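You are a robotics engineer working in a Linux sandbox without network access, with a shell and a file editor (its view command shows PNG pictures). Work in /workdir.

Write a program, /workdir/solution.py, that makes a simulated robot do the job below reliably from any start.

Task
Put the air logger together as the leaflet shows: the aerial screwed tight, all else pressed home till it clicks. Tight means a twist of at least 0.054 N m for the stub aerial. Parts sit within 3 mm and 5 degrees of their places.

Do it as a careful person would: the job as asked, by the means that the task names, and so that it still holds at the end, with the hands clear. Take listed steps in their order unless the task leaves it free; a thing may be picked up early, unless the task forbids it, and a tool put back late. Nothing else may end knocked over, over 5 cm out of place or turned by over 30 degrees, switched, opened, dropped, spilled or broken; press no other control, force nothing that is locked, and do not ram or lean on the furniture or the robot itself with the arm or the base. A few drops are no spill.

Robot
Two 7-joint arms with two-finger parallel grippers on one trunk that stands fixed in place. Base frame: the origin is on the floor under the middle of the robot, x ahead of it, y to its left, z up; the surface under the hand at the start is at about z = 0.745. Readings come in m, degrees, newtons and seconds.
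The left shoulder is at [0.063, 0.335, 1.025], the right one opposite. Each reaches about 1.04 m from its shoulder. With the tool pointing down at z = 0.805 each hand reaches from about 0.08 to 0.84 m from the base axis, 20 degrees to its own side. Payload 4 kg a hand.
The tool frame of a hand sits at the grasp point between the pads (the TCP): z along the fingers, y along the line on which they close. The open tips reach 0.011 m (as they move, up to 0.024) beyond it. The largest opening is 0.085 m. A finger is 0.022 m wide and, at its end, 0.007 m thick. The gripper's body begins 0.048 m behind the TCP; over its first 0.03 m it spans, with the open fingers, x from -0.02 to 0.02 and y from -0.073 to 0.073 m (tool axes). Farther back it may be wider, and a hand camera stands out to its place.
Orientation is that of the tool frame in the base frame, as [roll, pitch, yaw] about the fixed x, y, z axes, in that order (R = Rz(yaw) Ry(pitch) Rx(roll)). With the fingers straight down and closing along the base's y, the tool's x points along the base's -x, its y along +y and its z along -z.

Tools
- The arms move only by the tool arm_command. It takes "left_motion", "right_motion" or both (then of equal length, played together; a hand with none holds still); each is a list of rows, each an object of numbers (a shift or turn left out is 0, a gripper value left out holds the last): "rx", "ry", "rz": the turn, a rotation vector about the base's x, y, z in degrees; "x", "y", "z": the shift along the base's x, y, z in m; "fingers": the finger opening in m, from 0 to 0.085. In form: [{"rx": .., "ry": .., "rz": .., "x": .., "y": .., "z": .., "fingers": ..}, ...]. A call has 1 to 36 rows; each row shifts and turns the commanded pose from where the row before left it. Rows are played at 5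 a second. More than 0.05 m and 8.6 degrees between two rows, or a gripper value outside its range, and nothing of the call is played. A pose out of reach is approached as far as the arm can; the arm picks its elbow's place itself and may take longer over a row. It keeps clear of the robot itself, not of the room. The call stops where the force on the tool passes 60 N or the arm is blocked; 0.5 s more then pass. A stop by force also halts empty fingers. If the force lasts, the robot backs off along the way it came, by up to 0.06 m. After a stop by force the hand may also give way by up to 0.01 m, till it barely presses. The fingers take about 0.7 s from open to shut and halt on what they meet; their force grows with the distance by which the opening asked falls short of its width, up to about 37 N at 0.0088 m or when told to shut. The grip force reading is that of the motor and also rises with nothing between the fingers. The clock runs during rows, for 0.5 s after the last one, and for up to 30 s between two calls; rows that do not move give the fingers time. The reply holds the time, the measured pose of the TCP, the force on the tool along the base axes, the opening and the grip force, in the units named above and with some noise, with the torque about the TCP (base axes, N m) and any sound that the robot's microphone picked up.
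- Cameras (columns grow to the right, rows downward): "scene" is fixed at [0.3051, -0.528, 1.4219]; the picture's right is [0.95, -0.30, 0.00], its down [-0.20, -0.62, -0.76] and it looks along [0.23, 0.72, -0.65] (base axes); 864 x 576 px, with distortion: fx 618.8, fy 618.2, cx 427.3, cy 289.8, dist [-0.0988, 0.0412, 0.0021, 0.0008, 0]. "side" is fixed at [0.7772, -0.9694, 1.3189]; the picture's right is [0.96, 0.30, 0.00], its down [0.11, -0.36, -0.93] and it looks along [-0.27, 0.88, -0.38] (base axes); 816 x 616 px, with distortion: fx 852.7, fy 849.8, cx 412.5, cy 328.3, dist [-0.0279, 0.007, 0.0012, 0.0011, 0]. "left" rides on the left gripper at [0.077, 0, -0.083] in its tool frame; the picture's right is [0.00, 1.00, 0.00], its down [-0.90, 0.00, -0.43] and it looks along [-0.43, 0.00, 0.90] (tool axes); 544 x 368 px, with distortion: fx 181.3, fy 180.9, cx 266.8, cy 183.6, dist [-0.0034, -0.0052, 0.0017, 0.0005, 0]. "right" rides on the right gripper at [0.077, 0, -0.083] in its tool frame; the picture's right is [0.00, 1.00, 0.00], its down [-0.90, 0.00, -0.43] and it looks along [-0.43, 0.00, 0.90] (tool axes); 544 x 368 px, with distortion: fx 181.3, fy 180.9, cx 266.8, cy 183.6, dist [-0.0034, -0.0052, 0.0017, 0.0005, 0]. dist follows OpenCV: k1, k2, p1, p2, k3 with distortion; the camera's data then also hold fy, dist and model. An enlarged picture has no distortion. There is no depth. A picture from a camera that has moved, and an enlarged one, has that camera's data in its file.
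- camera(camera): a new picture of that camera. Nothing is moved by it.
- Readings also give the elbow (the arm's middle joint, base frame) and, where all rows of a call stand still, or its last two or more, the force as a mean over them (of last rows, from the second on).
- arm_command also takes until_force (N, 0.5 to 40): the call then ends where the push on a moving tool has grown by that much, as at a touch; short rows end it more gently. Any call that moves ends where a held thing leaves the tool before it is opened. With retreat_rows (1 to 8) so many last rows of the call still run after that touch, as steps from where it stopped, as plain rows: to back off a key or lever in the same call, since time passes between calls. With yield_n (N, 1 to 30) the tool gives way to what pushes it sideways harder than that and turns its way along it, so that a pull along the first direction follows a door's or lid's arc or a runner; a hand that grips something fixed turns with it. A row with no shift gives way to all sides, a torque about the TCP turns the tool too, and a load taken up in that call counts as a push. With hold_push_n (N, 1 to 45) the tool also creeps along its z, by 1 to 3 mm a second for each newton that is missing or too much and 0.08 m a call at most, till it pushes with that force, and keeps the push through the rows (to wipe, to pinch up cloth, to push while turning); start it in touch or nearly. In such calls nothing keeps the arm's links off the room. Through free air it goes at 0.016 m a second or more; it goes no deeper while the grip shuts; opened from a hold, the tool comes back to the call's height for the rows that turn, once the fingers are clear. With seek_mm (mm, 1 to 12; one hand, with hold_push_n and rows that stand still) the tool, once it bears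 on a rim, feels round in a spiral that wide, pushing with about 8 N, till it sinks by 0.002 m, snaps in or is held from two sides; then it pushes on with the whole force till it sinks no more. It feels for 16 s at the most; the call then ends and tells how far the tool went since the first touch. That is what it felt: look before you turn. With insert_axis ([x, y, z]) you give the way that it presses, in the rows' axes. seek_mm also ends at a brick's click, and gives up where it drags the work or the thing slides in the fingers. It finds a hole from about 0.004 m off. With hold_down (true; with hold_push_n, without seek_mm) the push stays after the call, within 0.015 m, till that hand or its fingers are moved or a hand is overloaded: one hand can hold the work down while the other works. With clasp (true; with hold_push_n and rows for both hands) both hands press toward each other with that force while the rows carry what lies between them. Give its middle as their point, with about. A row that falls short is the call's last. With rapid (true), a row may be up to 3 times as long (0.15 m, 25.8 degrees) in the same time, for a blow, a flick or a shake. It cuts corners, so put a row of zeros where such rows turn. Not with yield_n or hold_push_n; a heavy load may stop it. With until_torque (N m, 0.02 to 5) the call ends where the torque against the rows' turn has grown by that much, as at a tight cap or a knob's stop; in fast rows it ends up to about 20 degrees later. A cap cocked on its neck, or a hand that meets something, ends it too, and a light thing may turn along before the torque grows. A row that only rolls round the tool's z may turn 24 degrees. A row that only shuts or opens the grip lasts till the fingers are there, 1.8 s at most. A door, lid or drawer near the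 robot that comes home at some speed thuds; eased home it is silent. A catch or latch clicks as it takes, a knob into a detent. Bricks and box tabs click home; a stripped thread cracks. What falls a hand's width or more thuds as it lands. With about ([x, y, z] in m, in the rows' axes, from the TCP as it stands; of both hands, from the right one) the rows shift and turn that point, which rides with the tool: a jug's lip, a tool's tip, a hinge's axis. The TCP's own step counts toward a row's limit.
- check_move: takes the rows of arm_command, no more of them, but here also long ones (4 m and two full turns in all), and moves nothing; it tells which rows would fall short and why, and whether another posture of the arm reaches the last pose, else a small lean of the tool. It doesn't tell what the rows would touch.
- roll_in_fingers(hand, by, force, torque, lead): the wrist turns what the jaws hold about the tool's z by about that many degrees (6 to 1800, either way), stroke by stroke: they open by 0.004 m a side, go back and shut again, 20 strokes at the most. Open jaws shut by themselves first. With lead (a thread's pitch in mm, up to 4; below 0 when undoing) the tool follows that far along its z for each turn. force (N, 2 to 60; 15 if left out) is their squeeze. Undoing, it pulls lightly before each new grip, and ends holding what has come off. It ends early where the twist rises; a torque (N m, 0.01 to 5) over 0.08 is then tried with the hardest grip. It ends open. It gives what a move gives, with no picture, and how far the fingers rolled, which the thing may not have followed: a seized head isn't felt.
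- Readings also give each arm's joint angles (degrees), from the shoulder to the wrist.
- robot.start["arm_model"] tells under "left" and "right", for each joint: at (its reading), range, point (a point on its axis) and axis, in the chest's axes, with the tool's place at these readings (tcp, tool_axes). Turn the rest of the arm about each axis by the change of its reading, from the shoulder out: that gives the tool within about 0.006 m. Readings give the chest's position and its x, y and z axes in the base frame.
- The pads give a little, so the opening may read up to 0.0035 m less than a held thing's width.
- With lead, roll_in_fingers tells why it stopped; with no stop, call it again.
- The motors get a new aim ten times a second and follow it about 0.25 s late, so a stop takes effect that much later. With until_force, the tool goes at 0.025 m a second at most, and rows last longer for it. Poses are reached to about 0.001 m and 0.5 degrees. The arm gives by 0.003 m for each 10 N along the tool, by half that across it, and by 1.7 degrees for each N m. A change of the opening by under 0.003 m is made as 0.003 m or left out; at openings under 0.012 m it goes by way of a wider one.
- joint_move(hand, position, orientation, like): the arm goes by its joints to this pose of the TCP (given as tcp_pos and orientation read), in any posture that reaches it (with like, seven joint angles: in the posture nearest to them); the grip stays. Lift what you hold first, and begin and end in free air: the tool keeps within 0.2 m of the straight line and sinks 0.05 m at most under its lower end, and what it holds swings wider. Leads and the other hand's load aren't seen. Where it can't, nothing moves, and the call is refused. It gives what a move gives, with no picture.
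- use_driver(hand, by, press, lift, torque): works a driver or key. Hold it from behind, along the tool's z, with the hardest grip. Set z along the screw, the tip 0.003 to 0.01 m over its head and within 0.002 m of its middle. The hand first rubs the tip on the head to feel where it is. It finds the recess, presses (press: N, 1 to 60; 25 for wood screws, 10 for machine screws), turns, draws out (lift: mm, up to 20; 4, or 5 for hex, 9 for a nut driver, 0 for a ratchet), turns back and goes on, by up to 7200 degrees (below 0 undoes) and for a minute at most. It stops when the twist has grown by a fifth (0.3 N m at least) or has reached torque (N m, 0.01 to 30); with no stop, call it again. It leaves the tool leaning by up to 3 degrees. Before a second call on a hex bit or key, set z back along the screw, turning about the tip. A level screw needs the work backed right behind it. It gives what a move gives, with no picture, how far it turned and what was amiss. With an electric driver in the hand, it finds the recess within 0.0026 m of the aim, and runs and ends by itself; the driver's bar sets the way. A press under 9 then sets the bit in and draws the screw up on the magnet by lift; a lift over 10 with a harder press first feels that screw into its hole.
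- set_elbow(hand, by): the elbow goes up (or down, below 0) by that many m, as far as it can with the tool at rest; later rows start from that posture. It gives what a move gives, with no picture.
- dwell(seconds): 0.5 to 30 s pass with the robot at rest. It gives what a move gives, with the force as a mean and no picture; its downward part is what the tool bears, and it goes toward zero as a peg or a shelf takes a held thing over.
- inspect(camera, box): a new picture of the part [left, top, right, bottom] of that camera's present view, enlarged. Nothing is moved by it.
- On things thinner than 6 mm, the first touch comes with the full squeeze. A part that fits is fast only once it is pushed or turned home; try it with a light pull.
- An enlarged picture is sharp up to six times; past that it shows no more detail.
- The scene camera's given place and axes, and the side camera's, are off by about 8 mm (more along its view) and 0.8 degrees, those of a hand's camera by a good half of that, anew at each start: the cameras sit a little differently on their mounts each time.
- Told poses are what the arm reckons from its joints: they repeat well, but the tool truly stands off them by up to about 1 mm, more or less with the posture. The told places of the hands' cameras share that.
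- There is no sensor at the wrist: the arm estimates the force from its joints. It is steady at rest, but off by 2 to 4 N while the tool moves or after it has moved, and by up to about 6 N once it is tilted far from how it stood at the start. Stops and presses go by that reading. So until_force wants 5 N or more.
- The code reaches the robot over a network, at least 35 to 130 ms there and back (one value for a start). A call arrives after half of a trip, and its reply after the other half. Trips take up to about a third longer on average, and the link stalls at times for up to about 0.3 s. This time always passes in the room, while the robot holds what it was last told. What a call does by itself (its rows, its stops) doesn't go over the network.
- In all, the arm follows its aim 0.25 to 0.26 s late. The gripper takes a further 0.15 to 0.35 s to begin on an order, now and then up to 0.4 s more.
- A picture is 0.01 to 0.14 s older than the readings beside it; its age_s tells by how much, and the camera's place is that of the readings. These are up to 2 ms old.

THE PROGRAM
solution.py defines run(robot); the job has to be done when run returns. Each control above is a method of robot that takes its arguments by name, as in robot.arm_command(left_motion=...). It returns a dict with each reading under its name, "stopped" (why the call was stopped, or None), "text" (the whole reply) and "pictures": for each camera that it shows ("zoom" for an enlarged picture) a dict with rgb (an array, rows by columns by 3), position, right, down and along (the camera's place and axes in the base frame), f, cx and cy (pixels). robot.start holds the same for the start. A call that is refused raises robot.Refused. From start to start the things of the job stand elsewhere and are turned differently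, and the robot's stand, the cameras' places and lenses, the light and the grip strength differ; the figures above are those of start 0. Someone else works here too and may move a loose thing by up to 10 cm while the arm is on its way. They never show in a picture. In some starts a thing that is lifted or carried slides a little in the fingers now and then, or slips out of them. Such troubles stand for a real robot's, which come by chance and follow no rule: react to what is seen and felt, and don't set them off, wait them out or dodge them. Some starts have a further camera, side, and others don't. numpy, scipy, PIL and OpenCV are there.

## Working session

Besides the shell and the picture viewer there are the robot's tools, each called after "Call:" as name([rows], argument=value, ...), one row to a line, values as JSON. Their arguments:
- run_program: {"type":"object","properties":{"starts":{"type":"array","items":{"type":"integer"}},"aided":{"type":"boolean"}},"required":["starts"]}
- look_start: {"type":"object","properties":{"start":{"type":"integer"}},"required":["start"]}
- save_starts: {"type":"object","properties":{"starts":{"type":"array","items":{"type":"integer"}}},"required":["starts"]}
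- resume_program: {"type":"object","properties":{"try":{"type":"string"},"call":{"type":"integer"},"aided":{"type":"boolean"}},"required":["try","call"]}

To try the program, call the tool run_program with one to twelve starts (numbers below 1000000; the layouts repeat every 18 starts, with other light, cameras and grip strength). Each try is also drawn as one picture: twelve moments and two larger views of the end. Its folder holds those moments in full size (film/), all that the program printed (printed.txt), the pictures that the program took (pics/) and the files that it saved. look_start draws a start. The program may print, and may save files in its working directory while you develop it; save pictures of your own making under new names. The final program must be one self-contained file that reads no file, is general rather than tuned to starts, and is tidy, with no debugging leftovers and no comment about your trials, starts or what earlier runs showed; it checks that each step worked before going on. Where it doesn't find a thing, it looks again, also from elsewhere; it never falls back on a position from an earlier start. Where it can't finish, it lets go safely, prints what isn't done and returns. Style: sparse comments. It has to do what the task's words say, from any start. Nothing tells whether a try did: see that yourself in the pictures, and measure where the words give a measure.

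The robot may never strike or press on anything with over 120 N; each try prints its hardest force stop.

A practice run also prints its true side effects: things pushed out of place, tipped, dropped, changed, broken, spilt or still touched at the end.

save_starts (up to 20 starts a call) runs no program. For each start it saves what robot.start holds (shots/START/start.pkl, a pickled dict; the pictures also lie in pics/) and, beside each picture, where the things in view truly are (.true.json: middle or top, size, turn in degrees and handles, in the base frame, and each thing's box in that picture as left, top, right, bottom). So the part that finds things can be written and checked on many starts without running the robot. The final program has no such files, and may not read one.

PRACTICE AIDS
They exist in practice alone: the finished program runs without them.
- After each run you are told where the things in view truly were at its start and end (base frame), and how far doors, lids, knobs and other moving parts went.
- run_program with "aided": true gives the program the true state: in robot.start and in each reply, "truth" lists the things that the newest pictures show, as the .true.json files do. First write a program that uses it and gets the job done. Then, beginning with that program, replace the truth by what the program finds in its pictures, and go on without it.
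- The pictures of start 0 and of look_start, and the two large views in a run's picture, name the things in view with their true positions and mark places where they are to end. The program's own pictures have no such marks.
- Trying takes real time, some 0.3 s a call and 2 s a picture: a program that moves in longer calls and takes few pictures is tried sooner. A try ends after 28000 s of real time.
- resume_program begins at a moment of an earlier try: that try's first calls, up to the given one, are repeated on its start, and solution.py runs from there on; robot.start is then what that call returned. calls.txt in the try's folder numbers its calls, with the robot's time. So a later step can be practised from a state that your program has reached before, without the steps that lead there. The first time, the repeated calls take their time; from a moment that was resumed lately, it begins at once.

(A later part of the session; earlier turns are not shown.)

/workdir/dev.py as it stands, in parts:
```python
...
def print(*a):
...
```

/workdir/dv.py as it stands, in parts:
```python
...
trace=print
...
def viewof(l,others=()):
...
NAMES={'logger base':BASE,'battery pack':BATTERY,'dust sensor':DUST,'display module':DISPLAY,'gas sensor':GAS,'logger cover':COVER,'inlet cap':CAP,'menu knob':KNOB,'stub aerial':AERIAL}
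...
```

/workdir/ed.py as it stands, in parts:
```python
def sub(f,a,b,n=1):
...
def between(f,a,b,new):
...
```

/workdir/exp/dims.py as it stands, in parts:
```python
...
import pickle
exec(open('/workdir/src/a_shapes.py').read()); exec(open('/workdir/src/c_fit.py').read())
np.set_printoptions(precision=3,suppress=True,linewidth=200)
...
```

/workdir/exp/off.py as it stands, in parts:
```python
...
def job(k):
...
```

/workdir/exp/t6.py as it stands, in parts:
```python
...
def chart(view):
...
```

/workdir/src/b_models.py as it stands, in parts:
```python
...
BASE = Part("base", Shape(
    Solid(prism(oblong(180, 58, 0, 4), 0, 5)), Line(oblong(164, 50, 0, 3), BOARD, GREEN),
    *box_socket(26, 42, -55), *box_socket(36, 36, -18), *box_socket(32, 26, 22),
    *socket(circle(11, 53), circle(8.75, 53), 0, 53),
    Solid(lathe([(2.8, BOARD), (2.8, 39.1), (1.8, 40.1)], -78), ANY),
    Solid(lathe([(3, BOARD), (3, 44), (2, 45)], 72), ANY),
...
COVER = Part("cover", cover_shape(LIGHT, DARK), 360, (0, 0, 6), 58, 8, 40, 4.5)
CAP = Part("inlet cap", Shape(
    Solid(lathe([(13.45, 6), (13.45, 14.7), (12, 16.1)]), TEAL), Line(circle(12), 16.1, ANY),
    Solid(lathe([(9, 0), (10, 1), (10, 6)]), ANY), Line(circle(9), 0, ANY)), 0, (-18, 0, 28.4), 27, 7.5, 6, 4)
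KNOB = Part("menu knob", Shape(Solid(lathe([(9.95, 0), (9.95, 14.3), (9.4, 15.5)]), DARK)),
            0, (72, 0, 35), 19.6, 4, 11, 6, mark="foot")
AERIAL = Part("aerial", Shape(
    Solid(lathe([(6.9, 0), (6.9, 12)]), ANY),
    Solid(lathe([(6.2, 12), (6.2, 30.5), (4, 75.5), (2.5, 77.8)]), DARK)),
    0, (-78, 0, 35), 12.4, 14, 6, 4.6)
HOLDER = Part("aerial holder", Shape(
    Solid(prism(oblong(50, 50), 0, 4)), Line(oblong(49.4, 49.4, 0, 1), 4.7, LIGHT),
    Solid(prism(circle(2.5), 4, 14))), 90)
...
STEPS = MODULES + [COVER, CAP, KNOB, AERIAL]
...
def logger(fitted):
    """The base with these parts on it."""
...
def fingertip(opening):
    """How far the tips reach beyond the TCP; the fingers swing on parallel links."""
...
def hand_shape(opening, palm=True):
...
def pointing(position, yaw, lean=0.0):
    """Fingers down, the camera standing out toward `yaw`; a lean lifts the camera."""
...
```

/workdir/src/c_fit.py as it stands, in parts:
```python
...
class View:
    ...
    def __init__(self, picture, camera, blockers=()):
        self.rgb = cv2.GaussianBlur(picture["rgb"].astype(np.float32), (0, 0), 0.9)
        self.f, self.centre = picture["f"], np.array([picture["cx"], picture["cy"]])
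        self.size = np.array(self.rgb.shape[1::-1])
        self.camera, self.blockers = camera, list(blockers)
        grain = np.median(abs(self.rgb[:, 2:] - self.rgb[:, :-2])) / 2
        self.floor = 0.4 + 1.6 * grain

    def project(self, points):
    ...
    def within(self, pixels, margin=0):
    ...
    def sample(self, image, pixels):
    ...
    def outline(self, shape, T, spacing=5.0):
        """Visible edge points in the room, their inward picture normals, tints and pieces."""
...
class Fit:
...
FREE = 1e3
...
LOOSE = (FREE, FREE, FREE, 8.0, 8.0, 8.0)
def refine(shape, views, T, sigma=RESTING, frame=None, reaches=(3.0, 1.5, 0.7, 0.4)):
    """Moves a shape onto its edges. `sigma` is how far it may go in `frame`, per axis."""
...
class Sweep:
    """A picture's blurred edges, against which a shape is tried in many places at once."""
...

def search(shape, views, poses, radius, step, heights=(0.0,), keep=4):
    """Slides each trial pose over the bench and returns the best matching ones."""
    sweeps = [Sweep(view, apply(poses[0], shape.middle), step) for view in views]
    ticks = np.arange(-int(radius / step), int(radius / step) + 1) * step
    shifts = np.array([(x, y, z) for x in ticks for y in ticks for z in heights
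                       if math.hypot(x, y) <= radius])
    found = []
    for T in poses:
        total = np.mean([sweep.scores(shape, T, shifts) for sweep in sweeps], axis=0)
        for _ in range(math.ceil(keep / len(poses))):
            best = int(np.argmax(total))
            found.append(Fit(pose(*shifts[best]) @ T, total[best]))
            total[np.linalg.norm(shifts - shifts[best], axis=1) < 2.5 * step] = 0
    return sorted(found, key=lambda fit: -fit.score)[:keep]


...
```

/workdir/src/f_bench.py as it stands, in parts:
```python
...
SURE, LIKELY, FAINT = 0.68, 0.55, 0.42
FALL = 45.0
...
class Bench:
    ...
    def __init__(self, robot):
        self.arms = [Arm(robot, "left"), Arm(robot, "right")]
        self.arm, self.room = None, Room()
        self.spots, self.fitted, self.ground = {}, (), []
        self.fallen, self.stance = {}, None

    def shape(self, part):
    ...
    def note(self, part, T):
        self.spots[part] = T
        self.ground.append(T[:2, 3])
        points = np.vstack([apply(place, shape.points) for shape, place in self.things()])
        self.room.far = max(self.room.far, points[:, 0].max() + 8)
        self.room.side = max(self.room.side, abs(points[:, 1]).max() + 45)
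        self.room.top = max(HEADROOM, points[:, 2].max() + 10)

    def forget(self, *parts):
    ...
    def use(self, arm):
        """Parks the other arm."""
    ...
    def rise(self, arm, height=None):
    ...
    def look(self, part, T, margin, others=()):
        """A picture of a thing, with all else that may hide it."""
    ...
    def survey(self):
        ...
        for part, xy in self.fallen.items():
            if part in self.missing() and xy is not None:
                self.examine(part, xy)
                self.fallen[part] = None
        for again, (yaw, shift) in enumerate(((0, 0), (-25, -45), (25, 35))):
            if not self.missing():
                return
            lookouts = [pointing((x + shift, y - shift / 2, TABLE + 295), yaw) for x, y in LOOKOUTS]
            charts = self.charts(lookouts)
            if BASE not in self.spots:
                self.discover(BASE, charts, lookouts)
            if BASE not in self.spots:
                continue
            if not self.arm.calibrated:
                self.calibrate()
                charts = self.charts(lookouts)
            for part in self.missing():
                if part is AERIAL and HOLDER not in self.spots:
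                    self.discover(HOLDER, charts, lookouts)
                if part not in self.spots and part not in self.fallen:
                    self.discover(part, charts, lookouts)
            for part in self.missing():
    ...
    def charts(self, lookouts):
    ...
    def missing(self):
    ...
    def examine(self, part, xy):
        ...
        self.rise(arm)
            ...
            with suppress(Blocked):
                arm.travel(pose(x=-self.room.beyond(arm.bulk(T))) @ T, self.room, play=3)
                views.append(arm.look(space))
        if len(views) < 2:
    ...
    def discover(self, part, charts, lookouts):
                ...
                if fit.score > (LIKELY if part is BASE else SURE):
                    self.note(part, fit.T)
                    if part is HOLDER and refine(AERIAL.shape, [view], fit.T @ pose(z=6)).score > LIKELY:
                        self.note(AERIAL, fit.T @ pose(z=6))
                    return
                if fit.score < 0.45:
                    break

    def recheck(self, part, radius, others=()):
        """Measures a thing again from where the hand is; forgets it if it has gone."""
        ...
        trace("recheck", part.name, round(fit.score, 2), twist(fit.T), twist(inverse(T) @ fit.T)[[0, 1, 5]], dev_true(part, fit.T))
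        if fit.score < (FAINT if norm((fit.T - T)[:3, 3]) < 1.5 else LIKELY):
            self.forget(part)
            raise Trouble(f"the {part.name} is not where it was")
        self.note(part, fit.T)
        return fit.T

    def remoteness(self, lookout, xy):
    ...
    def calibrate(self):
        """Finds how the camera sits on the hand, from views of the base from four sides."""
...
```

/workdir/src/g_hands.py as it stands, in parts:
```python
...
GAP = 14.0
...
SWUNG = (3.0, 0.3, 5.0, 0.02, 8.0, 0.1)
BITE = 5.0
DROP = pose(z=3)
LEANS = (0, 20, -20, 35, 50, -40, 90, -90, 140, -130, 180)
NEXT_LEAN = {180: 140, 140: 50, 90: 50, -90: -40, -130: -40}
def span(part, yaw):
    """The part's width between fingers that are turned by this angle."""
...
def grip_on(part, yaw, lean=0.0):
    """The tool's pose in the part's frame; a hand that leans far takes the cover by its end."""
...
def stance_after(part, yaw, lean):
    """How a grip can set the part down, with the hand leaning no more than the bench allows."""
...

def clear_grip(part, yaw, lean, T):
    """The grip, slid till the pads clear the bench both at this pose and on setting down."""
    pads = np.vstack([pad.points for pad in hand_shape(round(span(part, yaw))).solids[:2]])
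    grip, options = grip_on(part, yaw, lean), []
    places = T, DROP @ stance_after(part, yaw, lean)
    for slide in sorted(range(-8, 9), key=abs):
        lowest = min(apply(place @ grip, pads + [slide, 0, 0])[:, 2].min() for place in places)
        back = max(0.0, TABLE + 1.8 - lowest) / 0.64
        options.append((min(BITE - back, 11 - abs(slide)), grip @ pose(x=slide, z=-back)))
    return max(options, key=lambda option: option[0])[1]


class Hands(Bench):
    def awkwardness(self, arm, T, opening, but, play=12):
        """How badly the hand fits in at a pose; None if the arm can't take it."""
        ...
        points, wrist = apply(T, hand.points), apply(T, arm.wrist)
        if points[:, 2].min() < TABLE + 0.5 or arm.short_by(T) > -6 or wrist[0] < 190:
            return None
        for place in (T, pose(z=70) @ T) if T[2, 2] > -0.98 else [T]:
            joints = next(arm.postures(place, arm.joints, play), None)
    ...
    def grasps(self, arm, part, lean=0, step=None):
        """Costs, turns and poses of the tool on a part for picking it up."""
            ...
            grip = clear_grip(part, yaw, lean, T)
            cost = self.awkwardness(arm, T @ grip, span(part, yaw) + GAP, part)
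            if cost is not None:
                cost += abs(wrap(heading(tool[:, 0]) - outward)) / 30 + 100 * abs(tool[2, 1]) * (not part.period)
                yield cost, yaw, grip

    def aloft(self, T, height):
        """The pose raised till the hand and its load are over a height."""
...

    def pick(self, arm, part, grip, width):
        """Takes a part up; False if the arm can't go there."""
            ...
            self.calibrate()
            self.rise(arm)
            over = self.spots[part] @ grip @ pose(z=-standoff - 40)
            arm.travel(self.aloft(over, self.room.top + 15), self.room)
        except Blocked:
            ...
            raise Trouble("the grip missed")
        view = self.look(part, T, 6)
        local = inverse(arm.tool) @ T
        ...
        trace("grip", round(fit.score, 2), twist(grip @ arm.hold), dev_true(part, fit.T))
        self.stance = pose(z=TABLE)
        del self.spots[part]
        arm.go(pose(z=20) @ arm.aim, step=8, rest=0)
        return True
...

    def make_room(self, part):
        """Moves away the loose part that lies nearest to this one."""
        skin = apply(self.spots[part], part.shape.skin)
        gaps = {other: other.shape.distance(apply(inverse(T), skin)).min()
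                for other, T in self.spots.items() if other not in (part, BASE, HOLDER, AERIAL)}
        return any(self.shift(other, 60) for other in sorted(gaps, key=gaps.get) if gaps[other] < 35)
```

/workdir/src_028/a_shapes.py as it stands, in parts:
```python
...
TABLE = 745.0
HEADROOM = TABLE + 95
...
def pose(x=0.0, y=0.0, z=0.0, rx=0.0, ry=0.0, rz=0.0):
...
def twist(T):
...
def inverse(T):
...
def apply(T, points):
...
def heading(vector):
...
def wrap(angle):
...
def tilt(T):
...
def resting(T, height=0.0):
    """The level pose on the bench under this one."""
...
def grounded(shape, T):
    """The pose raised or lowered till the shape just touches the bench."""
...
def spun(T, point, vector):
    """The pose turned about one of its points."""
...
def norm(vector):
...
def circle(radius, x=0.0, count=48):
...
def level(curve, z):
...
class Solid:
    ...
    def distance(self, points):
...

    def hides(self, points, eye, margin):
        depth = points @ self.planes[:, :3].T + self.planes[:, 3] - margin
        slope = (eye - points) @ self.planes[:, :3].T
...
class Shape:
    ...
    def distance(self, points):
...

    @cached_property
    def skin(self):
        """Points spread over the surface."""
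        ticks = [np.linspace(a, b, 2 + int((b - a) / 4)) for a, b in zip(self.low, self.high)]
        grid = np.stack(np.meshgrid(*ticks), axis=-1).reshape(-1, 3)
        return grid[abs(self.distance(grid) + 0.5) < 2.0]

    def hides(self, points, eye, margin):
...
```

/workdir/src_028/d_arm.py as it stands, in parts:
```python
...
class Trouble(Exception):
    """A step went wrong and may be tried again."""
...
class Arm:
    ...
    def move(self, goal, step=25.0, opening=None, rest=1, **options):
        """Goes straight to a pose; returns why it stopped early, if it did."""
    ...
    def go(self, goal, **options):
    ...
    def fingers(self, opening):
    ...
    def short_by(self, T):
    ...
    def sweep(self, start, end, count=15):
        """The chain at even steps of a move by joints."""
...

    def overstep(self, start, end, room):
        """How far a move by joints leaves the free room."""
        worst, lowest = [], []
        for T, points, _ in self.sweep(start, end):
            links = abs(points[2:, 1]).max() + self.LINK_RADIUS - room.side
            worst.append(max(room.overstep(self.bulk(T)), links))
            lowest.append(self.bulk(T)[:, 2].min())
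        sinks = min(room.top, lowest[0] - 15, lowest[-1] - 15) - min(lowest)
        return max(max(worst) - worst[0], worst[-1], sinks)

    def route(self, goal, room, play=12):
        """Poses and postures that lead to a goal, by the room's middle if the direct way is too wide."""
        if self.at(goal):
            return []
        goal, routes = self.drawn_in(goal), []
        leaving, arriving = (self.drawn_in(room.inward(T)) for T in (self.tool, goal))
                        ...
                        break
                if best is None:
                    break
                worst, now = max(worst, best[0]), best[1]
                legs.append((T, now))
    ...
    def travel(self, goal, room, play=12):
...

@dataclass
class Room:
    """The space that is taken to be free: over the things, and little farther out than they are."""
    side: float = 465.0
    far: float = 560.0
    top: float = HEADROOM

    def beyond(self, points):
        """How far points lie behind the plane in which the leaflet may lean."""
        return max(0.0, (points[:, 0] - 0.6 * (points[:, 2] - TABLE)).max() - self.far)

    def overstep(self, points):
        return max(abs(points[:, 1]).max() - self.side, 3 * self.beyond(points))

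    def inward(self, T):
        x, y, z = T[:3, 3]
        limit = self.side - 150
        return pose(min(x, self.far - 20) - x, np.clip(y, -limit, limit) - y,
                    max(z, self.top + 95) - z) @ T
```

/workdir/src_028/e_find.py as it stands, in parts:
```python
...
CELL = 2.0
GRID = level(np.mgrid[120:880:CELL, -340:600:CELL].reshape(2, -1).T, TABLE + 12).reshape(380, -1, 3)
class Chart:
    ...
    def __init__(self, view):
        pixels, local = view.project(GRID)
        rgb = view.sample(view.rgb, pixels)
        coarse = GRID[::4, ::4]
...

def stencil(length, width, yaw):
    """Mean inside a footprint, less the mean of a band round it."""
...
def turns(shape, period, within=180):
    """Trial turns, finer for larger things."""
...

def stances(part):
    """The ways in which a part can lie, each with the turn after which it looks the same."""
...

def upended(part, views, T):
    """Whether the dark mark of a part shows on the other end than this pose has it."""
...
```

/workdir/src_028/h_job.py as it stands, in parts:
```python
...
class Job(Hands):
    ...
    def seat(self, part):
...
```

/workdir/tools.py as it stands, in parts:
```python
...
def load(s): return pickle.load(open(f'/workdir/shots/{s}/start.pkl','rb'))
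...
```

```bash
cd /workdir; cp -r src src_029; cat ed.py; python - <<'E'
from ed import *
sub('src/c_fit.py','''def search(shape, views, poses, radius, step, heights=(0.0,), keep=4):
    """Slides each trial pose over the bench and returns the best matching ones."""
    sweeps = [Sweep(view, apply(poses[0], shape.middle), step) for view in views]
    ticks = np.arange(-int(radius / step), int(radius / step) + 1) * step
    shifts = np.array([(x, y, z) for x in ticks for y in ticks for z in heights
                       if math.hypot(x, y) <= radius])
    found = []
    for T in poses:
        total''','''def search(shape, views, poses, radius, step, heights=(0.0,), keep=4, relief=None):
    """Slides each trial pose over the bench, or over a relief, and returns the best matches."""
    for view in views:
        if step not in view.sweeps:
            view.sweeps[step] = Sweep(view, apply(poses[0], shape.middle), step)
    sweeps = [view.sweeps[step] for view in views]
    ticks = np.arange(-int(radius / step), int(radius / step) + 1) * step
    grid = np.array([(x, y, z) for x in ticks for y in ticks for z in heights
                     if math.hypot(x, y) <= radius])
    found = []
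    for T in poses:
        shifts = relief.bear(apply(T, shape.core), grid) if relief else grid
        total''')
sub('src/c_fit.py','''        self.camera, self.blockers = camera, list(blockers)
''','''        self.camera, self.blockers, self.sweeps = camera, list(blockers), {}
''')
sub('src/a_shapes.py','''    def hides(self, points, eye, margin):
        return np.any(''','''    @cached_property
    def core(self):
        """Points spread just under the surface."""
        return self.skin - np.clip(self.skin - self.middle, -2, 2)

    def hides(self, points, eye, margin):
        return np.any(''')
between('src/e_find.py','def stances(part):','def upended(','''class Relief:
    """How high the known things stand over the bench."""

    def __init__(self, things):
        self.heights = np.zeros(GRID.shape[:2], np.float32)
        for shape, T in things:
            for solid in shape.solids:
                points, layer = apply(T, solid.points), np.zeros_like(self.heights)
                footprint = cv2.convexHull(self.cells(points)[:, ::-1].copy())
                cv2.fillConvexPoly(layer, footprint, points[:, 2].max() - TABLE)
                self.heights = np.maximum(self.heights, layer)

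    def cells(self, points):
        cells = ((points - GRID[0, 0])[..., :2] / CELL).round().astype(np.int32)
        return np.clip(cells, 0, np.array(self.heights.shape, np.int32) - 1)

    def bear(self, points, shifts):
        """The shifts, raised so that the points come to lie on the relief."""
        rows, columns = self.cells(points[:, None] + shifts).transpose(2, 0, 1)
        lifts = (self.heights[rows, columns] - points[:, 2:] + points[:, 2].min()).max(axis=0)
        return shifts + level(np.zeros((len(shifts), 2)), lifts)


def stances(part):
    """The ways in which a part can lie, each with the turn after which it looks the same."""
    ways = [(pose(), part.period)]
    if part is AERIAL:
        return ways + [(pose(ry=pitch), 360) for pitch in (55, 70, 93, 115, 130)]
    if part is not COVER:
        ways.append((pose(ry=90), 360))
    if part.period == 180:
        ways.append((pose(rx=90), 360))
    return ways + [(pose(ry=180), part.period)]


def match_fallen(part, views, xy, things):
    """The best fit for a part that may lie any way up, also on or against other things."""
    shape, fits = part.shape, []
    step = 2.0 if shape.radius < 20 else 3.0
    near = any(other.distance(apply(inverse(T), [[*xy, TABLE + 3]])) < FALL + shape.radius
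               for other, T in things)
    relief = Relief(things) if near and part is not COVER else None
    heights = range(0, 48, 7) if near and part is COVER else (0, 5) if near else (0,)
    wobbles = np.array(list(product((-1, 0, 1), (-1, 0, 1), (-0.4, 0, 0.4)))) * min(18, 480 / shape.radius)
    for stance, period in stances(part):
        trials = [grounded(shape, pose(*xy, rz=yaw) @ stance @ pose(*-shape.middle))
                  for yaw in turns(shape, period)[::2]]
        for found in search(shape, views, trials, FALL, step, heights, 3, relief):
            fits.append(refine(shape, views, found.T, LOOSE, reaches=(4, 3, 1.5, 0.7, 0.4)))
            for share in (1.0, 0.5):
                leaning = [spun(found.T, shape.middle, share * wobble) for wobble in wobbles]
                found, = search(shape, views, leaning, 1.5 * step, step, (-4, 0, 4), 1)
            fits.append(refine(shape, views, found.T, LOOSE, reaches=(4, 3, 1.5, 0.7, 0.4)))
    fits = [fit for fit in fits if apply(fit.T, shape.points)[:, 2].min() > TABLE - 3]
    trace("fallen", *[(round(f.score, 2), round(tilt(f.T))) for f in sorted(fits, key=lambda fit: -fit.score)[:8]])
    global LASTFITS; LASTFITS = fits
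    return max(fits, key=lambda fit: fit.score - tilt(fit.T) / 4000, default=Fit(pose(), 0.0))


''')
E
cat > exp/t26.py <<'E'
import sys,os; os.environ['OMP_NUM_THREADS']=os.environ['OPENBLAS_NUM_THREADS']='1'; sys.path.insert(0,'/workdir')
import dv; from dv import *
import time
dv.trace=lambda *a:None; cv2.setNumThreads(1)
TRUE={v.name:k for k,v in NAMES.items()}; PART={v.name:v for v in NAMES.values()}
def things(e):
    out=[]; fitted=tuple(p for p in STEPS if p.name in e['fitted'])
    for n,p in {**NAMES,'aerial holder':HOLDER}.items():
        t=e['truth'].get(n)
        if t is None or p.name==e['part'] or p in fitted or t['tilt']>2: continue
        out.append((logger(fitted) if p is BASE else p.shape,pose(*np.array(t['centre'][:2])*1000,TABLE+6*(p is AERIAL),rz=t['yaw'])))
    return out
def one(e):
    p=PART[e['part']]; t=e['truth'][TRUE[e['part']]]; c=np.array(t['centre'])*1000
    views=[viewof(l) for l in e['ls']]; th=things(e); t0=time.process_time()
    fit=match_fallen(p,views,e['xy'],th); dt=time.process_time()-t0
    return dict(run=e['run'],n=e['n'],part=p.name,off=norm(c[:2]-e['xy']),old=e['old'],T=fit.T,score=fit.score,err=norm(c-apply(fit.T,p.shape.middle)),tilt=tilt(fit.T),true=t['tilt'],dt=dt,
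                fits=[(f.T,f.score,norm(c-apply(f.T,p.shape.middle))) for f in dv.LASTFITS])
if __name__=='__main__':
    D=pickle.load(open('exp/fallen.pkl','rb')); k=int(sys.argv[1]); R={}
    for i,e in enumerate(D):
        if i%2==k and (len(sys.argv)<3 or e['part'] in sys.argv[2]): R[i]=one(e)
    pickle.dump(R,open(f'exp/r{k}.pkl','wb'))
E
(timeout 3000 python exp/t26.py 0 > exp/o0.txt 2>&1 &); (timeout 3000 python exp/t26.py 1 > exp/o1.txt 2>&1 &) ; sleep 45; cat exp/o0.txt exp/o1.txt; free -g
```

```text
def sub(f,a,b,n=1):
    s=open('/workdir/src/'+f).read(); assert s.count(a)==n,(f,a,s.count(a)); open('/workdir/src/'+f,'w').write(s.replace(a,b))
def between(f,a,b,new):
    s=open('/workdir/src/'+f).read(); i=s.index(a); j=s.index(b,i) if b else len(s); open('/workdir/src/'+f,'w').write(s[:i]+new+s[j:])
Traceback (most recent call last):
  File "/workdir/exp/t26.py", line 22, in <module>
    if i%2==k and (len(sys.argv)<3 or e['part'] in sys.argv[2]): R[i]=one(e)
                                                                      ~~~^^^
  File "/workdir/exp/t26.py", line 16, in one
    fit=match_fallen(p,views,e['xy'],th); dt=time.process_time()-t0
TypeError: match_fallen() missing 1 required positional argument: 'heights'
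Traceback (most recent call last):
  File "/workdir/exp/t26.py", line 22, in <module>
    if i%2==k and (len(sys.argv)<3 or e['part'] in sys.argv[2]): R[i]=one(e)
                                                                      ~~~^^^
  File "/workdir/exp/t26.py", line 16, in one
    fit=match_fallen(p,views,e['xy'],th); dt=time.process_time()-t0
TypeError: match_fallen() missing 1 required positional argument: 'heights'
               total        used        free      shared  buff/cache   available
Mem:               3           0           2           0           1           3
Swap:              0           0           0Traceback (most recent call last):
  File "<stdin>", line 2, in <module>
  File "/workdir/ed.py", line 2, in sub
    s=open('/workdir/src/'+f).read(); assert s.count(a)==n,(f,a,s.count(a)); open('/workdir/src/'+f,'w').write(s.replace(a,b))
      ~~~~^^^^^^^^^^^^^^^^^^^
FileNotFoundError: [Errno 2] No such file or directory: '/workdir/src/src/c_fit.py'
```

```bash
cd /workdir; python - <<'E'
from ed import *
sub('c_fit.py','''def search(shape, views, poses, radius, step, heights=(0.0,), keep=4):
    """Slides each trial pose over the bench and returns the best matching ones."""
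    sweeps = [Sweep(view, apply(poses[0], shape.middle), step) for view in views]
    ticks = np.arange(-int(radius / step), int(radius / step) + 1) * step
    shifts = np.array([(x, y, z) for x in ticks for y in ticks for z in heights
                       if math.hypot(x, y) <= radius])
    found = []
    for T in poses:
        total''','''def search(shape, views, poses, radius, step, heights=(0.0,), keep=4, relief=None):
    """Slides each trial pose over the bench, or over a relief, and returns the best matches."""
    for view in views:
        if step not in view.sweeps:
            view.sweeps[step] = Sweep(view, apply(poses[0], shape.middle), step)
    sweeps = [view.sweeps[step] for view in views]
    ticks = np.arange(-int(radius / step), int(radius / step) + 1) * step
    grid = np.array([(x, y, z) for x in ticks for y in ticks for z in heights
                     if math.hypot(x, y) <= radius])
    found = []
    for T in poses:
        shifts = relief.bear(apply(T, shape.core), grid) if relief else grid
        total''')
sub('c_fit.py','''        self.camera, self.blockers = camera, list(blockers)
''','''        self.camera, self.blockers, self.sweeps = camera, list(blockers), {}
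''')
sub('a_shapes.py','''    def hides(self, points, eye, margin):
        return np.any(''','''    @cached_property
    def core(self):
        """Points spread just under the surface."""
        return self.skin - np.clip(self.skin - self.middle, -2, 2)

    def hides(self, points, eye, margin):
        return np.any(''')
between('e_find.py','def stances(part):','def upended(','''class Relief:
    """How high the known things stand over the bench."""

    def __init__(self, things):
        self.heights = np.zeros(GRID.shape[:2], np.float32)
        for shape, T in things:
            for solid in shape.solids:
                points, layer = apply(T, solid.points), np.zeros_like(self.heights)
                footprint = cv2.convexHull(self.cells(points)[:, ::-1].copy())
                cv2.fillConvexPoly(layer, footprint, points[:, 2].max() - TABLE)
                self.heights = np.maximum(self.heights, layer)

    def cells(self, points):
        cells = ((points - GRID[0, 0])[..., :2] / CELL).round().astype(np.int32)
        return np.clip(cells, 0, np.array(self.heights.shape, np.int32) - 1)

    def bear(self, points, shifts):
        """The shifts, raised so that the points come to lie on the relief."""
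        rows, columns = self.cells(points[:, None] + shifts).transpose(2, 0, 1)
        lifts = (self.heights[rows, columns] - points[:, 2:] + points[:, 2].min()).max(axis=0)
        return shifts + level(np.zeros((len(shifts), 2)), lifts)


def stances(part):
    """The ways in which a part can lie, each with the turn after which it looks the same."""
    ways = [(pose(), part.period)]
    if part is AERIAL:
        return ways + [(pose(ry=pitch), 360) for pitch in (55, 70, 93, 115, 130)]
    if part is not COVER:
        ways.append((pose(ry=90), 360))
    if part.period == 180:
        ways.append((pose(rx=90), 360))
    return ways + [(pose(ry=180), part.period)]


def match_fallen(part, views, xy, things):
    """The best fit for a part that may lie any way up, also on or against other things."""
    shape, fits = part.shape, []
    step = 2.0 if shape.radius < 20 else 3.0
    near = any(other.distance(apply(inverse(T), [[*xy, TABLE + 3]])) < FALL + shape.radius
               for other, T in things)
    relief = Relief(things) if near and part is not COVER else None
    heights = range(0, 48, 7) if near and part is COVER else (0, 5) if near else (0,)
    wobbles = np.array(list(product((-1, 0, 1), (-1, 0, 1), (-0.4, 0, 0.4)))) * min(18, 480 / shape.radius)
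    for stance, period in stances(part):
        trials = [grounded(shape, pose(*xy, rz=yaw) @ stance @ pose(*-shape.middle))
                  for yaw in turns(shape, period)[::2]]
        for found in search(shape, views, trials, FALL, step, heights, 3, relief):
            fits.append(refine(shape, views, found.T, LOOSE, reaches=(4, 3, 1.5, 0.7, 0.4)))
            for share in (1.0, 0.5):
                leaning = [spun(found.T, shape.middle, share * wobble) for wobble in wobbles]
                found, = search(shape, views, leaning, 1.5 * step, step, (-4, 0, 4), 1)
            fits.append(refine(shape, views, found.T, LOOSE, reaches=(4, 3, 1.5, 0.7, 0.4)))
    fits = [fit for fit in fits if apply(fit.T, shape.points)[:, 2].min() > TABLE - 3]
    trace("fallen", *[(round(f.score, 2), round(tilt(f.T))) for f in sorted(fits, key=lambda fit: -fit.score)[:8]])
    global LASTFITS; LASTFITS = fits
    return max(fits, key=lambda fit: fit.score - tilt(fit.T) / 4000, default=Fit(pose(), 0.0))


''')
E
(timeout 3000 python exp/t26.py 0 > exp/o0.txt 2>&1 &); (timeout 3000 python exp/t26.py 1 > exp/o1.txt 2>&1 &) ; sleep 45; cat exp/o0.txt exp/o1.txt; free -g
```

```text
               total        used        free      shared  buff/cache   available
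Mem:               3           1           1           0           1           2
Swap:              0           0           0
```

```bash
cd /workdir; python - <<'E'
from ed import *
sub('e_find.py','''def stencil(''','''def wall_beside(views):
    """How far to the left the bench's colour gives way to the wall's; None if no step shows."""
    strip = level(np.mgrid[420:600:6, 420:720:2].reshape(2, -1).T, TABLE).reshape(30, -1, 3)
    steps = []
    for view in views:
        pixels = view.project(strip)[0]
        _, green, blue = np.log(view.sample(view.rgb, pixels) + 10).transpose(2, 0, 1)
        hue = blue - green
        steps.append((hue[:, 10:] - hue[:, :-10]) * view.within(pixels[:, 10:]))
    step = np.median(np.vstack(steps), axis=0)
    step = np.convolve(step, np.ones(5) / 5, "same")
    trace("wall", strip[0, 5 + np.argmax(step), 1], step.max(), np.sort(step)[-16])
    return strip[0, 5 + np.argmax(step), 1] if step.max() > 0.02 else None


def stencil(''')
E
python - <<'E'
from dv import *
K=pickle.load(open('exp/charts.pkl','rb'))
import dv
for d,L in K.items():
    dv.trace=lambda *a: print(d[5:],a[1],round(a[2],3),round(a[3],3),end=' | ')
    wall_beside([viewof(l) for l in L[:2]])
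E
```

```text
024_start4 500.0 0.109 0.006 | 024_start5 496.0 0.096 0.013 | 024_start8 552.0 0.096 0.015 | 024_start9 492.0 0.104 0.009 | 025_start10 500.0 0.101 0.011 | 025_start11 494.0 0.091 0.01 | 025_start12 500.0 0.097 0.008 | 025_start13 502.0 0.096 0.009 | 025_start3 496.0 0.088 0.009 | 025_start6 500.0 0.095 0.011 | 026_start0 552.0 0.093 0.011 | 026_start1 496.0 0.1 0.009 | 026_start14 486.0 0.101 0.011 | 026_start15 554.0 0.1 0.008 | 026_start16 594.0 0.095 0.01 | 026_start17 506.0 0.098 0.013 | 026_start2 492.0 0.1 0.009 | 026_start7 490.0 0.091 0.007 | 027_start18 546.0 0.099 0.011 | 027_start19 488.0 0.108 0.008 | 027_start20 494.0 0.098 0.009 | 027_start25 500.0 0.098 0.012 | 027_start32 492.0 0.094 0.011 | 027_start33 542.0 0.093 0.011 | 027_start34 614.0 0.1 0.013 | 027_start35 488.0 0.103 0.014 | 028_start0 552.0 0.09 0.012 | 028_start1 496.0 0.1 0.01 | 028_start14 486.0 0.101 0.013 | 028_start15 554.0 0.101 0.008 | 028_start3 496.0 0.088 0.01 | 028_start34 614.0 0.098 0.015 | 028_start5 496.0 0.095 0.012 | 028_start7 490.0 0.091 0.007 | 029_start0 552.0 0.092 0.01 | 029_start10 500.0 0.1 0.01 | 029_start4 500.0 0.108 0.006 | 029_start5 496.0 0.097 0.011 | 029_start6 500.0 0.095 0.012 | 029_start7 490.0 0.093 0.007 | 029_start8 552.0 0.096 0.016 | 029_start9 492.0 0.102 0.007 | 
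```

```bash
cd /workdir; python - <<'E'
from ed import *
sub('e_find.py','''    trace("wall", strip[0, 5 + np.argmax(step), 1], step.max(), np.sort(step)[-16])
    return strip[0, 5 + np.argmax(step), 1] if step.max() > 0.02 else None''','''    trace("wall", strip[0, 5 + np.argmax(step), 1], step.max())
    return strip[0, 5 + np.argmax(step), 1] if step.max() > 0.04 else None''')
sub('e_find.py','''        pixels, local = view.project(GRID)
''','''        self.view = view
        pixels, local = view.project(GRID)
''')
between('d_arm.py','    def overstep(self, start, end, room):','    def route(','''    def overstep(self, start, end, room):
        """How far a move by joints leaves the free room; infinite if it meets the wall."""
        worst, lowest, outmost = [], [], []
        for T, points, _ in self.sweep(start, end):
            bulk = self.bulk(T)
            links = np.vstack([points[2:] + [0, side * self.LINK_RADIUS, 0] for side in (1, -1)])
            worst.append(max(room.overstep(bulk), room.sideways(links)))
            lowest.append(bulk[:, 2].min())
            outmost.append(max(bulk[:, 1].max(), links[:, 1].max()))
        if max(outmost) > max(room.wall, outmost[0] + 1):
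            return math.inf
        sinks = min(room.top, lowest[0] - 15, lowest[-1] - 15) - min(lowest)
        return max(max(worst) - worst[0], worst[-1], sinks)

''')
sub('d_arm.py','''                if best is None:
                    break
''','''                if best is None or best[0] == math.inf:
                    break
''')
between('d_arm.py','@dataclass\nclass Room:',None,'''@dataclass
class Room:
    """The space that is taken to be free: over the things, and little farther out than they are."""
    wall: float = 480.0
    right: float = 465.0
    far: float = 560.0
    top: float = HEADROOM

    def beyond(self, points):
        """How far points lie behind the plane in which the leaflet may lean."""
        return max(0.0, (points[:, 0] - 0.6 * (points[:, 2] - TABLE)).max() - self.far)

    def sideways(self, points):
        return max(points[:, 1].max() - self.wall + 15, -points[:, 1].min() - self.right)

    def overstep(self, points):
        return max(self.sideways(points), 3 * self.beyond(points))

    def inward(self, T):
        x, y, z = T[:3, 3]
        return pose(min(x, self.far - 20) - x, np.clip(y, 150 - self.right, self.wall - 165) - y,
                    max(z, self.top + 95) - z) @ T

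    def confine(self, T, points):
        """The pose of these points, shifted till they are off the wall and the leaflet."""
        return pose(-self.beyond(points), min(0.0, self.wall - 30 - points[:, 1].max())) @ T
''')
sub('f_bench.py','''        self.room.side = max(self.room.side, abs(points[:, 1]).max() + 45)
''','''        self.room.right = max(self.room.right, 45 - points[:, 1].min())
''')
sub('f_bench.py','''                charts = self.charts(lookouts)
            for part in self.missing():
                if part is AERIAL and HOLDER not in self.spots:
                    self.discover(HOLDER, charts, lookouts)
                if part not in self.spots and part not in self.fallen:
                    self.discover(part, charts, lookouts)
''','''                charts = self.charts(lookouts)
            if self.arm.side > 0 and (wall := wall_beside([chart.view for chart in charts[:2]])):
                self.room.wall = wall - 3
            for part in self.missing():
                if part is AERIAL:
                    self.discover_perched(charts, lookouts)
                if part not in self.spots and part not in self.fallen:
                    self.discover(part, charts, lookouts)
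''')
sub('f_bench.py','''                arm.travel(pose(x=-self.room.beyond(arm.bulk(T))) @ T, self.room, play=3)
''','''                arm.travel(self.room.confine(T, arm.bulk(T)), self.room, play=3)
''')
sub('f_bench.py','''        near = any(other.distance(apply(inverse(T), [[*xy, TABLE + 3]])) < FALL + shape.radius
                   for other, T in self.things())
        fit = match_fallen(part, views, xy, FALL, range(0, 48, 7) if near else (0,))
''','''        fit = match_fallen(part, views, xy, self.things())
''')
sub('f_bench.py','''                    self.note(part, fit.T)
                    if part is HOLDER and refine(AERIAL.shape, [view], fit.T @ pose(z=6)).score > LIKELY:
                        self.note(AERIAL, fit.T @ pose(z=6))
                    return
                if fit.score < 0.45:
                    break
''','''                    return self.note(part, fit.T)
                if fit.score < 0.45:
                    break

    def discover_perched(self, charts, lookouts):
        """Finds the aerial's holder, and looks from aside whether the aerial stands on it."""
        if HOLDER not in self.spots:
            self.discover(HOLDER, charts, lookouts)
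        if HOLDER not in self.spots:
            return
        T = self.spots[HOLDER] @ pose(z=6)
        for lookout in sorted(lookouts, key=lambda L: abs(norm((L @ self.arm.mount - T)[:2, 3]) - 170))[:3]:
            self.arm.travel(lookout, self.room)
            fit = refine(AERIAL.shape, [self.look(AERIAL, T, 25)], T)
            trace("perched", round(fit.score, 2), twist(inverse(T) @ fit.T))
            if fit.score > LIKELY:
                return self.note(AERIAL, T)
''')
sub('f_bench.py','''        if fit.score < (FAINT if norm((fit.T - T)[:3, 3]) < 1.5 else LIKELY):
            self.forget(part)
            raise Trouble(f"the {part.name} is not where it was")
        self.note(part, fit.T)
        return fit.T
''','''        shift = norm((fit.T - T)[:3, 3])
        if fit.score > (FAINT if shift < 1.5 else LIKELY):
            self.note(part, fit.T)
        elif fit.score < 0.35 or shift > 4 or part is BASE:
            self.forget(part)
            raise Trouble(f"the {part.name} is not where it was")
        return self.spots[part]
''')
sub('f_bench.py','''        self.fallen, self.stance = {}, None
''','''        self.fallen, self.stance, self.failed = {}, None, []
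''')
between('g_hands.py','def clear_grip(','class Hands','''def clear_grip(part, yaw, lean, T):
    """The grip, slid till the pads clear the bench here and on setting down; None if too little holds."""
    pads = np.vstack([pad.points for pad in hand_shape(round(span(part, yaw))).solids[:2]])
    grip, options = grip_on(part, yaw, lean), []
    tools = T @ grip, DROP @ stance_after(part, yaw, lean) @ grip
    for slide in sorted(range(-8, 9), key=abs):
        back = max(0.0, *((apply(tool, pads + [slide, 0, 0])[:, 2].min() - TABLE - 1.8) / tool[2, 2]
                          for tool in tools))
        options.append((min(BITE - back, 11 - abs(slide)), grip @ pose(x=slide, z=-back)))
    bite, grip = max(options, key=lambda option: option[0])
    return grip if bite > 1 else None


''')
sub('g_hands.py','''        if points[:, 2].min() < TABLE + 0.5 or arm.short_by(T) > -6 or wrist[0] < 190:
            return None
''','''        outmost = max(points[:, 1].max(), wrist[1] + arm.LINK_RADIUS) + max(0.0, -75 * T[1, 2])
        if points[:, 2].min() < TABLE + 0.5 or outmost > self.room.wall - 4 \\
                or arm.short_by(T) > -6 or wrist[0] < 190:
            return None
''')
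sub('g_hands.py','''            cost = self.awkwardness(arm, T @ grip, span(part, yaw) + GAP, part)
            if cost is not None:
                cost += abs(wrap(heading(tool[:, 0]) - outward)) / 30 + 100 * abs(tool[2, 1]) * (not part.period)
''','''            cost = None if grip is None else self.awkwardness(arm, T @ grip, span(part, yaw) + GAP, part)
            if cost is not None:
                cost += abs(wrap(heading(tool[:, 0]) - outward)) / 30 + 100 * abs(tool[2, 1]) * (not part.period)
                cost += 70 * sum(hand is arm and norm(twist(inverse(tried) @ tool)) < 35
                                 for hand, tried in self.failed)
''')
sub('g_hands.py','''            self.rise(arm)
            over = self.spots[part]''','''            self.rise(arm)
            self.failed.append((arm, self.spots[part] @ grip))
            over = self.spots[part]''')
sub('g_hands.py','''        self.stance = pose(z=TABLE)
        del self.spots[part]
''','''        self.stance, self.failed = pose(z=TABLE), []
        del self.spots[part]
''')
E
grep -n 'room.side\|\.side' src/*.py; cat exp/t20.py; cat exp/o0.txt
```

```text
src/d_arm.py:30:        self.robot, self.hand, self.side = robot, hand, 1 if hand == "left" else -1
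src/d_arm.py:137:        joints = np.array([-self.side * outward, 35, swing, 90, 0, 55, self.side * roll])
src/d_arm.py:192:            worst.append(max(room.overstep(bulk), room.sideways(links)))
src/d_arm.py:275:        return max(self.sideways(points), 3 * self.beyond(points))
src/f_bench.py:50:                    other.travel(pointing((240, 390 * other.side, 1060), 0), self.room)
src/f_bench.py:85:            if self.arm.side > 0 and (wall := wall_beside([chart.view for chart in charts[:2]])):
src/g_hands.py:68:        across = max(0.0, -arm.side * wrist[1] - 0.6 * wrist[0])
import sys; sys.path.insert(0,'/workdir/exp')
from off import *
from multiprocessing import Pool
def one(k):
    j=job(k); out=[]
    for part in STEPS:
        best=[]
        for arm in j.arms:
            gs=list(j.grasps(arm,part)); plans=[]
            for c,yaw,g in gs:
                later=min(j.seatings(arm,part,[yaw] if part is COVER else (0,180)),default=None) if part is COVER or not plans else later
                if later: plans.append((round(c),round(later[0])))
            best.append((round(min([g[0] for g in gs],default=-1)),min(plans,default=None)))
        ok=[b[1] for b in best if b[1] and b[1][0]<60]
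        out.append(f"{part.name[:4]}:"+('L' if best[0][1] and best[0][1][0]<60 else 'R' if ok else 'X')+(str(ok[0]) if ok else str(best)))
        j.forget(part); j.fitted+=(part,)
    return f"{k} far {j.room.far:.0f} "+' '.join(out).replace(', ',',')
for r in Pool(4).map(one,range(18)): print(r)
```

```bash
cd /workdir; sed -i 's/Pool(4)/Pool(1)/' exp/t20.py; cat > exp/t27.py <<'E'
import sys,os; os.environ['OMP_NUM_THREADS']=os.environ['OPENBLAS_NUM_THREADS']='1'; sys.path.insert(0,'/workdir/exp')
from off import *
import dv; dv.trace=lambda *a:None
rng=np.random.default_rng(1)
for part,ways in ((AERIAL,[pose(ry=93)]),(KNOB,[pose(),pose(ry=90),pose(ry=180)]),(CAP,[pose(),pose(ry=90),pose(ry=180)])):
    res=[]
    for n in range(14):
        j=job(int(rng.integers(18))); j.room.wall=495
        j.fitted=tuple(STEPS[:STEPS.index(part)])
        for p in j.fitted+(part,): j.spots.pop(p)
        B=j.spots[BASE]; S=j.shape(BASE)
        while True:
            w=ways[rng.integers(len(ways))]
            T=grounded(part.shape,B@pose(part.seat[0]+rng.uniform(-60,60),rng.uniform(-90,90),rz=rng.uniform(0,360))@w@pose(*-part.shape.middle))
            gap=S.distance(apply(inverse(B)@T,part.shape.skin)).min()
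            if 0.5<gap<12: break
        j.spots[part]=T
        best=min([(c,lean,yaw) for lean in LEANS for arm in j.arms for c,yaw,g in j.grasps(arm,part,lean)],default=(999,0,0))
        res.append(f"g{gap:.0f}t{tilt(T):.0f}:{best[0]:.0f}")
    print(part.name,*res,flush=True)
E
timeout 550 python exp/t27.py
```

```text
aerial g2t93:307 g11t93:53 g4t93:119 g6t93:175 g6t93:26 g9t93:1 g4t93:402 g9t93:1 g2t93:61 g7t93:3 g1t93:45 g6t93:258 g8t93:412 g11t93:86
menu knob g3t180:164 g1t90:68 g2t0:26 g7t0:59 g11t0:67 g10t180:25 g6t0:97 g6t0:171 g1t180:32 g6t180:141 g6t0:17 g7t90:295 g2t180:313 g8t180:16
missing 7 aerial holder
missing 15 aerial holder
inlet cap g9t0:6 g2t0:45 g11t0:4 g4t90:276 g11t0:13 g12t0:6 g1t0:67 g7t180:23 g3t180:66 g11t180:20 g8t180:40 g6t0:17 g4t180:112 g9t90:119
```

```bash
cd /workdir; python - <<'E'
from ed import *
between('g_hands.py','    def make_room(self, part):',None,'''    def make_room(self, part):
        """Moves away what lies nearest to a part."""
        skin = apply(self.spots[part], part.shape.skin)
        gaps = {other: self.shape(other).distance(apply(inverse(T), skin)).min()
                for other, T in self.spots.items() if other not in (part, HOLDER, AERIAL)}
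        return any(self.slide_base(skin) if other is BASE else self.shift(other, 60)
                   for other in sorted(gaps, key=gaps.get) if gaps[other] < 30)

    def slide_base(self, points):
        """Takes the logger by its sides and slides it a little away from points on the bench."""
        T, shape = self.spots[BASE], self.shape(BASE)
        if points[:, 2].min() > TABLE + 2:
            return False
        others = np.vstack([apply(place, thing.skin) for thing, place in self.things(BASE)])

        def clearance(shift):
            place = pose(*shift) @ T
            spare = min(shape.distance(apply(inverse(place), others)).min() - 4,
                        self.room.wall - 60 - apply(place, shape.points)[:, 1].max(),
                        self.room.far - apply(place, shape.points)[:, 0].max())
            return min(shape.distance(apply(inverse(place), points)).min(), 4 * spare)

        shift = max(circle(SLIDE, count=16), key=clearance)
        tips, plans = 14 if COVER in self.fitted else 1.8, []
        for arm, x, yaw in product(self.arms, (0, -35, 35, -65, 65), (0, 180)):
            grip = pointing((x, 0, tips + fingertip(COVER.width)), yaw)
            cost = self.awkwardness(arm, T @ grip, COVER.width + GAP, BASE)
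            if cost is not None and arm.short_by(pose(*shift) @ T @ grip) < 0:
                plans.append((cost + 20 * (arm is not self.arm), arm, grip))
        cost, arm, grip = min(plans, key=lambda plan: plan[0], default=(FREE, None, None))
        trace("slide_base", shift, clearance(shift), cost)
        if cost > 100 or clearance(shift) < clearance((0, 0)) + 8 \\
                or not self.reach_for(arm, BASE, grip, COVER.width):
            return False
        arm.move(pose(*shift) @ arm.aim, step=5, until_force=25)
        self.note(BASE, resting(arm.tool @ inverse(grip)))
        arm.fingers(COVER.width + GAP)
        self.rise(arm)
        self.failed = []
        self.recheck(BASE, 15)
        return True
''')
between('g_hands.py','    def pick(self, arm, part, grip, width):','        view = self.look(part, T, 6)','''    def reach_for(self, arm, part, grip, width):
        """Shuts the fingers on a thing; False if the arm can't go there."""
        standoff = fingertip(width) - apply(inverse(grip), self.shape(part).points)[:, 2].min() + 12
        try:
            self.use(arm)
            self.calibrate()
            self.rise(arm)
            self.failed.append((arm, self.spots[part] @ grip))
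            over = self.spots[part] @ grip @ pose(z=-standoff - 40)
            arm.travel(self.aloft(over, self.room.top + 15), self.room)
        except Blocked:
            return False
        arm.go(self.recheck(part, 15) @ grip @ pose(z=-standoff), opening=width + GAP)
        if arm.move(self.recheck(part, 6) @ grip, step=5, until_force=12):
            self.forget(*set(self.spots) - {HOLDER, BASE})
            raise Trouble("the fingers met something")
        arm.heard = ""
        arm.fingers(0)
        if abs(arm.opening - width) > 2.5:
            arm.fingers(width + GAP)
            self.forget(part)
            raise Trouble("the grip missed")
        return True

    def pick(self, arm, part, grip, width):
        """Takes a part up; False if the arm can't go there."""
        if not self.reach_for(arm, part, grip, width):
            return False
        T = self.spots[part]
''')
sub('g_hands.py','''BITE = 5.0
''','''BITE = 5.0
SLIDE = 30.0
''')
E
sleep 400; ls -la exp/r?.pkl; cat exp/o?.txt
```

```text
ls: cannot access 'exp/r?.pkl': No such file or directory
```

```bash
cd /workdir; for i in $(seq 56); do [ -f exp/r0.pkl -a -f exp/r1.pkl ] && break; sleep 10; done; ls -la exp/r?.pkl; cat exp/o?.txt; ps aux | grep t26 | head
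```

```text
agent     8322  0.0  0.0   7696  3292 ?        S    02:54   0:00 timeout 3000 python exp/t26.py 0
agent     8324  0.0  0.0   7696  3260 ?        S    02:54   0:00 timeout 3000 python exp/t26.py 1
agent     8484  0.0  0.0   4320  2624 ?        S    03:15   0:00 grep t26ls: cannot access 'exp/r?.pkl': No such file or directory
```

```bash
cd /workdir; cat > exp/t28.py <<'E'
import sys; sys.path.insert(0,'/workdir/exp')
from t26 import *
D=pickle.load(open('exp/fallen.pkl','rb')); R={}
for k in (0,1): R.update(pickle.load(open(f'exp/r{k}.pkl','rb')))
def agreed(shape,views,T,reaches):
    fs=[refine(shape,[v],T,(.7,.7,.7,.1,.1,.1),reaches=reaches) for v in views]
    n=np.array([len(v.outline(shape,T)[0]) for v in views])
    return sum(f.score*k for f,k in zip(fs,n))/max(n.sum(),1)
for i,r in sorted(R.items()):
    e=D[i]; p=PART[e['part']]; views=[viewof(l) for l in e['ls']]
    r['a']=agreed(p.shape,views,r['T'],(0.8,0.4))
    for v in views: v.blockers+=things(e)
    r['b']=agreed(p.shape,views,r['T'],(0.8,0.4))
pickle.dump(R,open('exp/R.pkl','wb'))
for name in PART:
    rs=[r for r in R.values() if r['part']==name]
    if not rs: continue
    good=[r for r in rs if r['err']<4]; bad=[r for r in rs if r['err']>=4]
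    print(name,len(rs),'dt %.0f'%np.mean([r['dt'] for r in rs]))
    for key in 'score','a','b':
        print('  ',key,'true lowest',np.sort([r[key] for r in good])[:7],'false highest',np.sort([r[key] for r in bad])[::-1][:6])
    print('   missed',[(r['run'],r['n'],round(r['off']),r['true'],round(r['old'],2),round(r['score'],2)) for r in bad if r['off']<45])
    print('   tilt',[(r['run'],r['n'],r['true'],round(r['tilt']),round(r['b'],2)) for r in good if abs(r['tilt']-r['true'])>8 and not(PART[name].mark and abs(180-r['tilt']-r['true'])<8)])
E
for i in $(seq 56); do [ -f exp/r0.pkl -a -f exp/r1.pkl ] && break; sleep 10; done; ls -la exp/r?.pkl
```

```text
ls: cannot access 'exp/r?.pkl': No such file or directory
```

```bash
cd /workdir; for i in $(seq 56); do [ -f exp/r0.pkl -a -f exp/r1.pkl ] && break; sleep 10; done; ls -la exp/r?.pkl
```

```text
-rw-r--r-- 1 agent agent 452428 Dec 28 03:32 exp/r1.pkl
```

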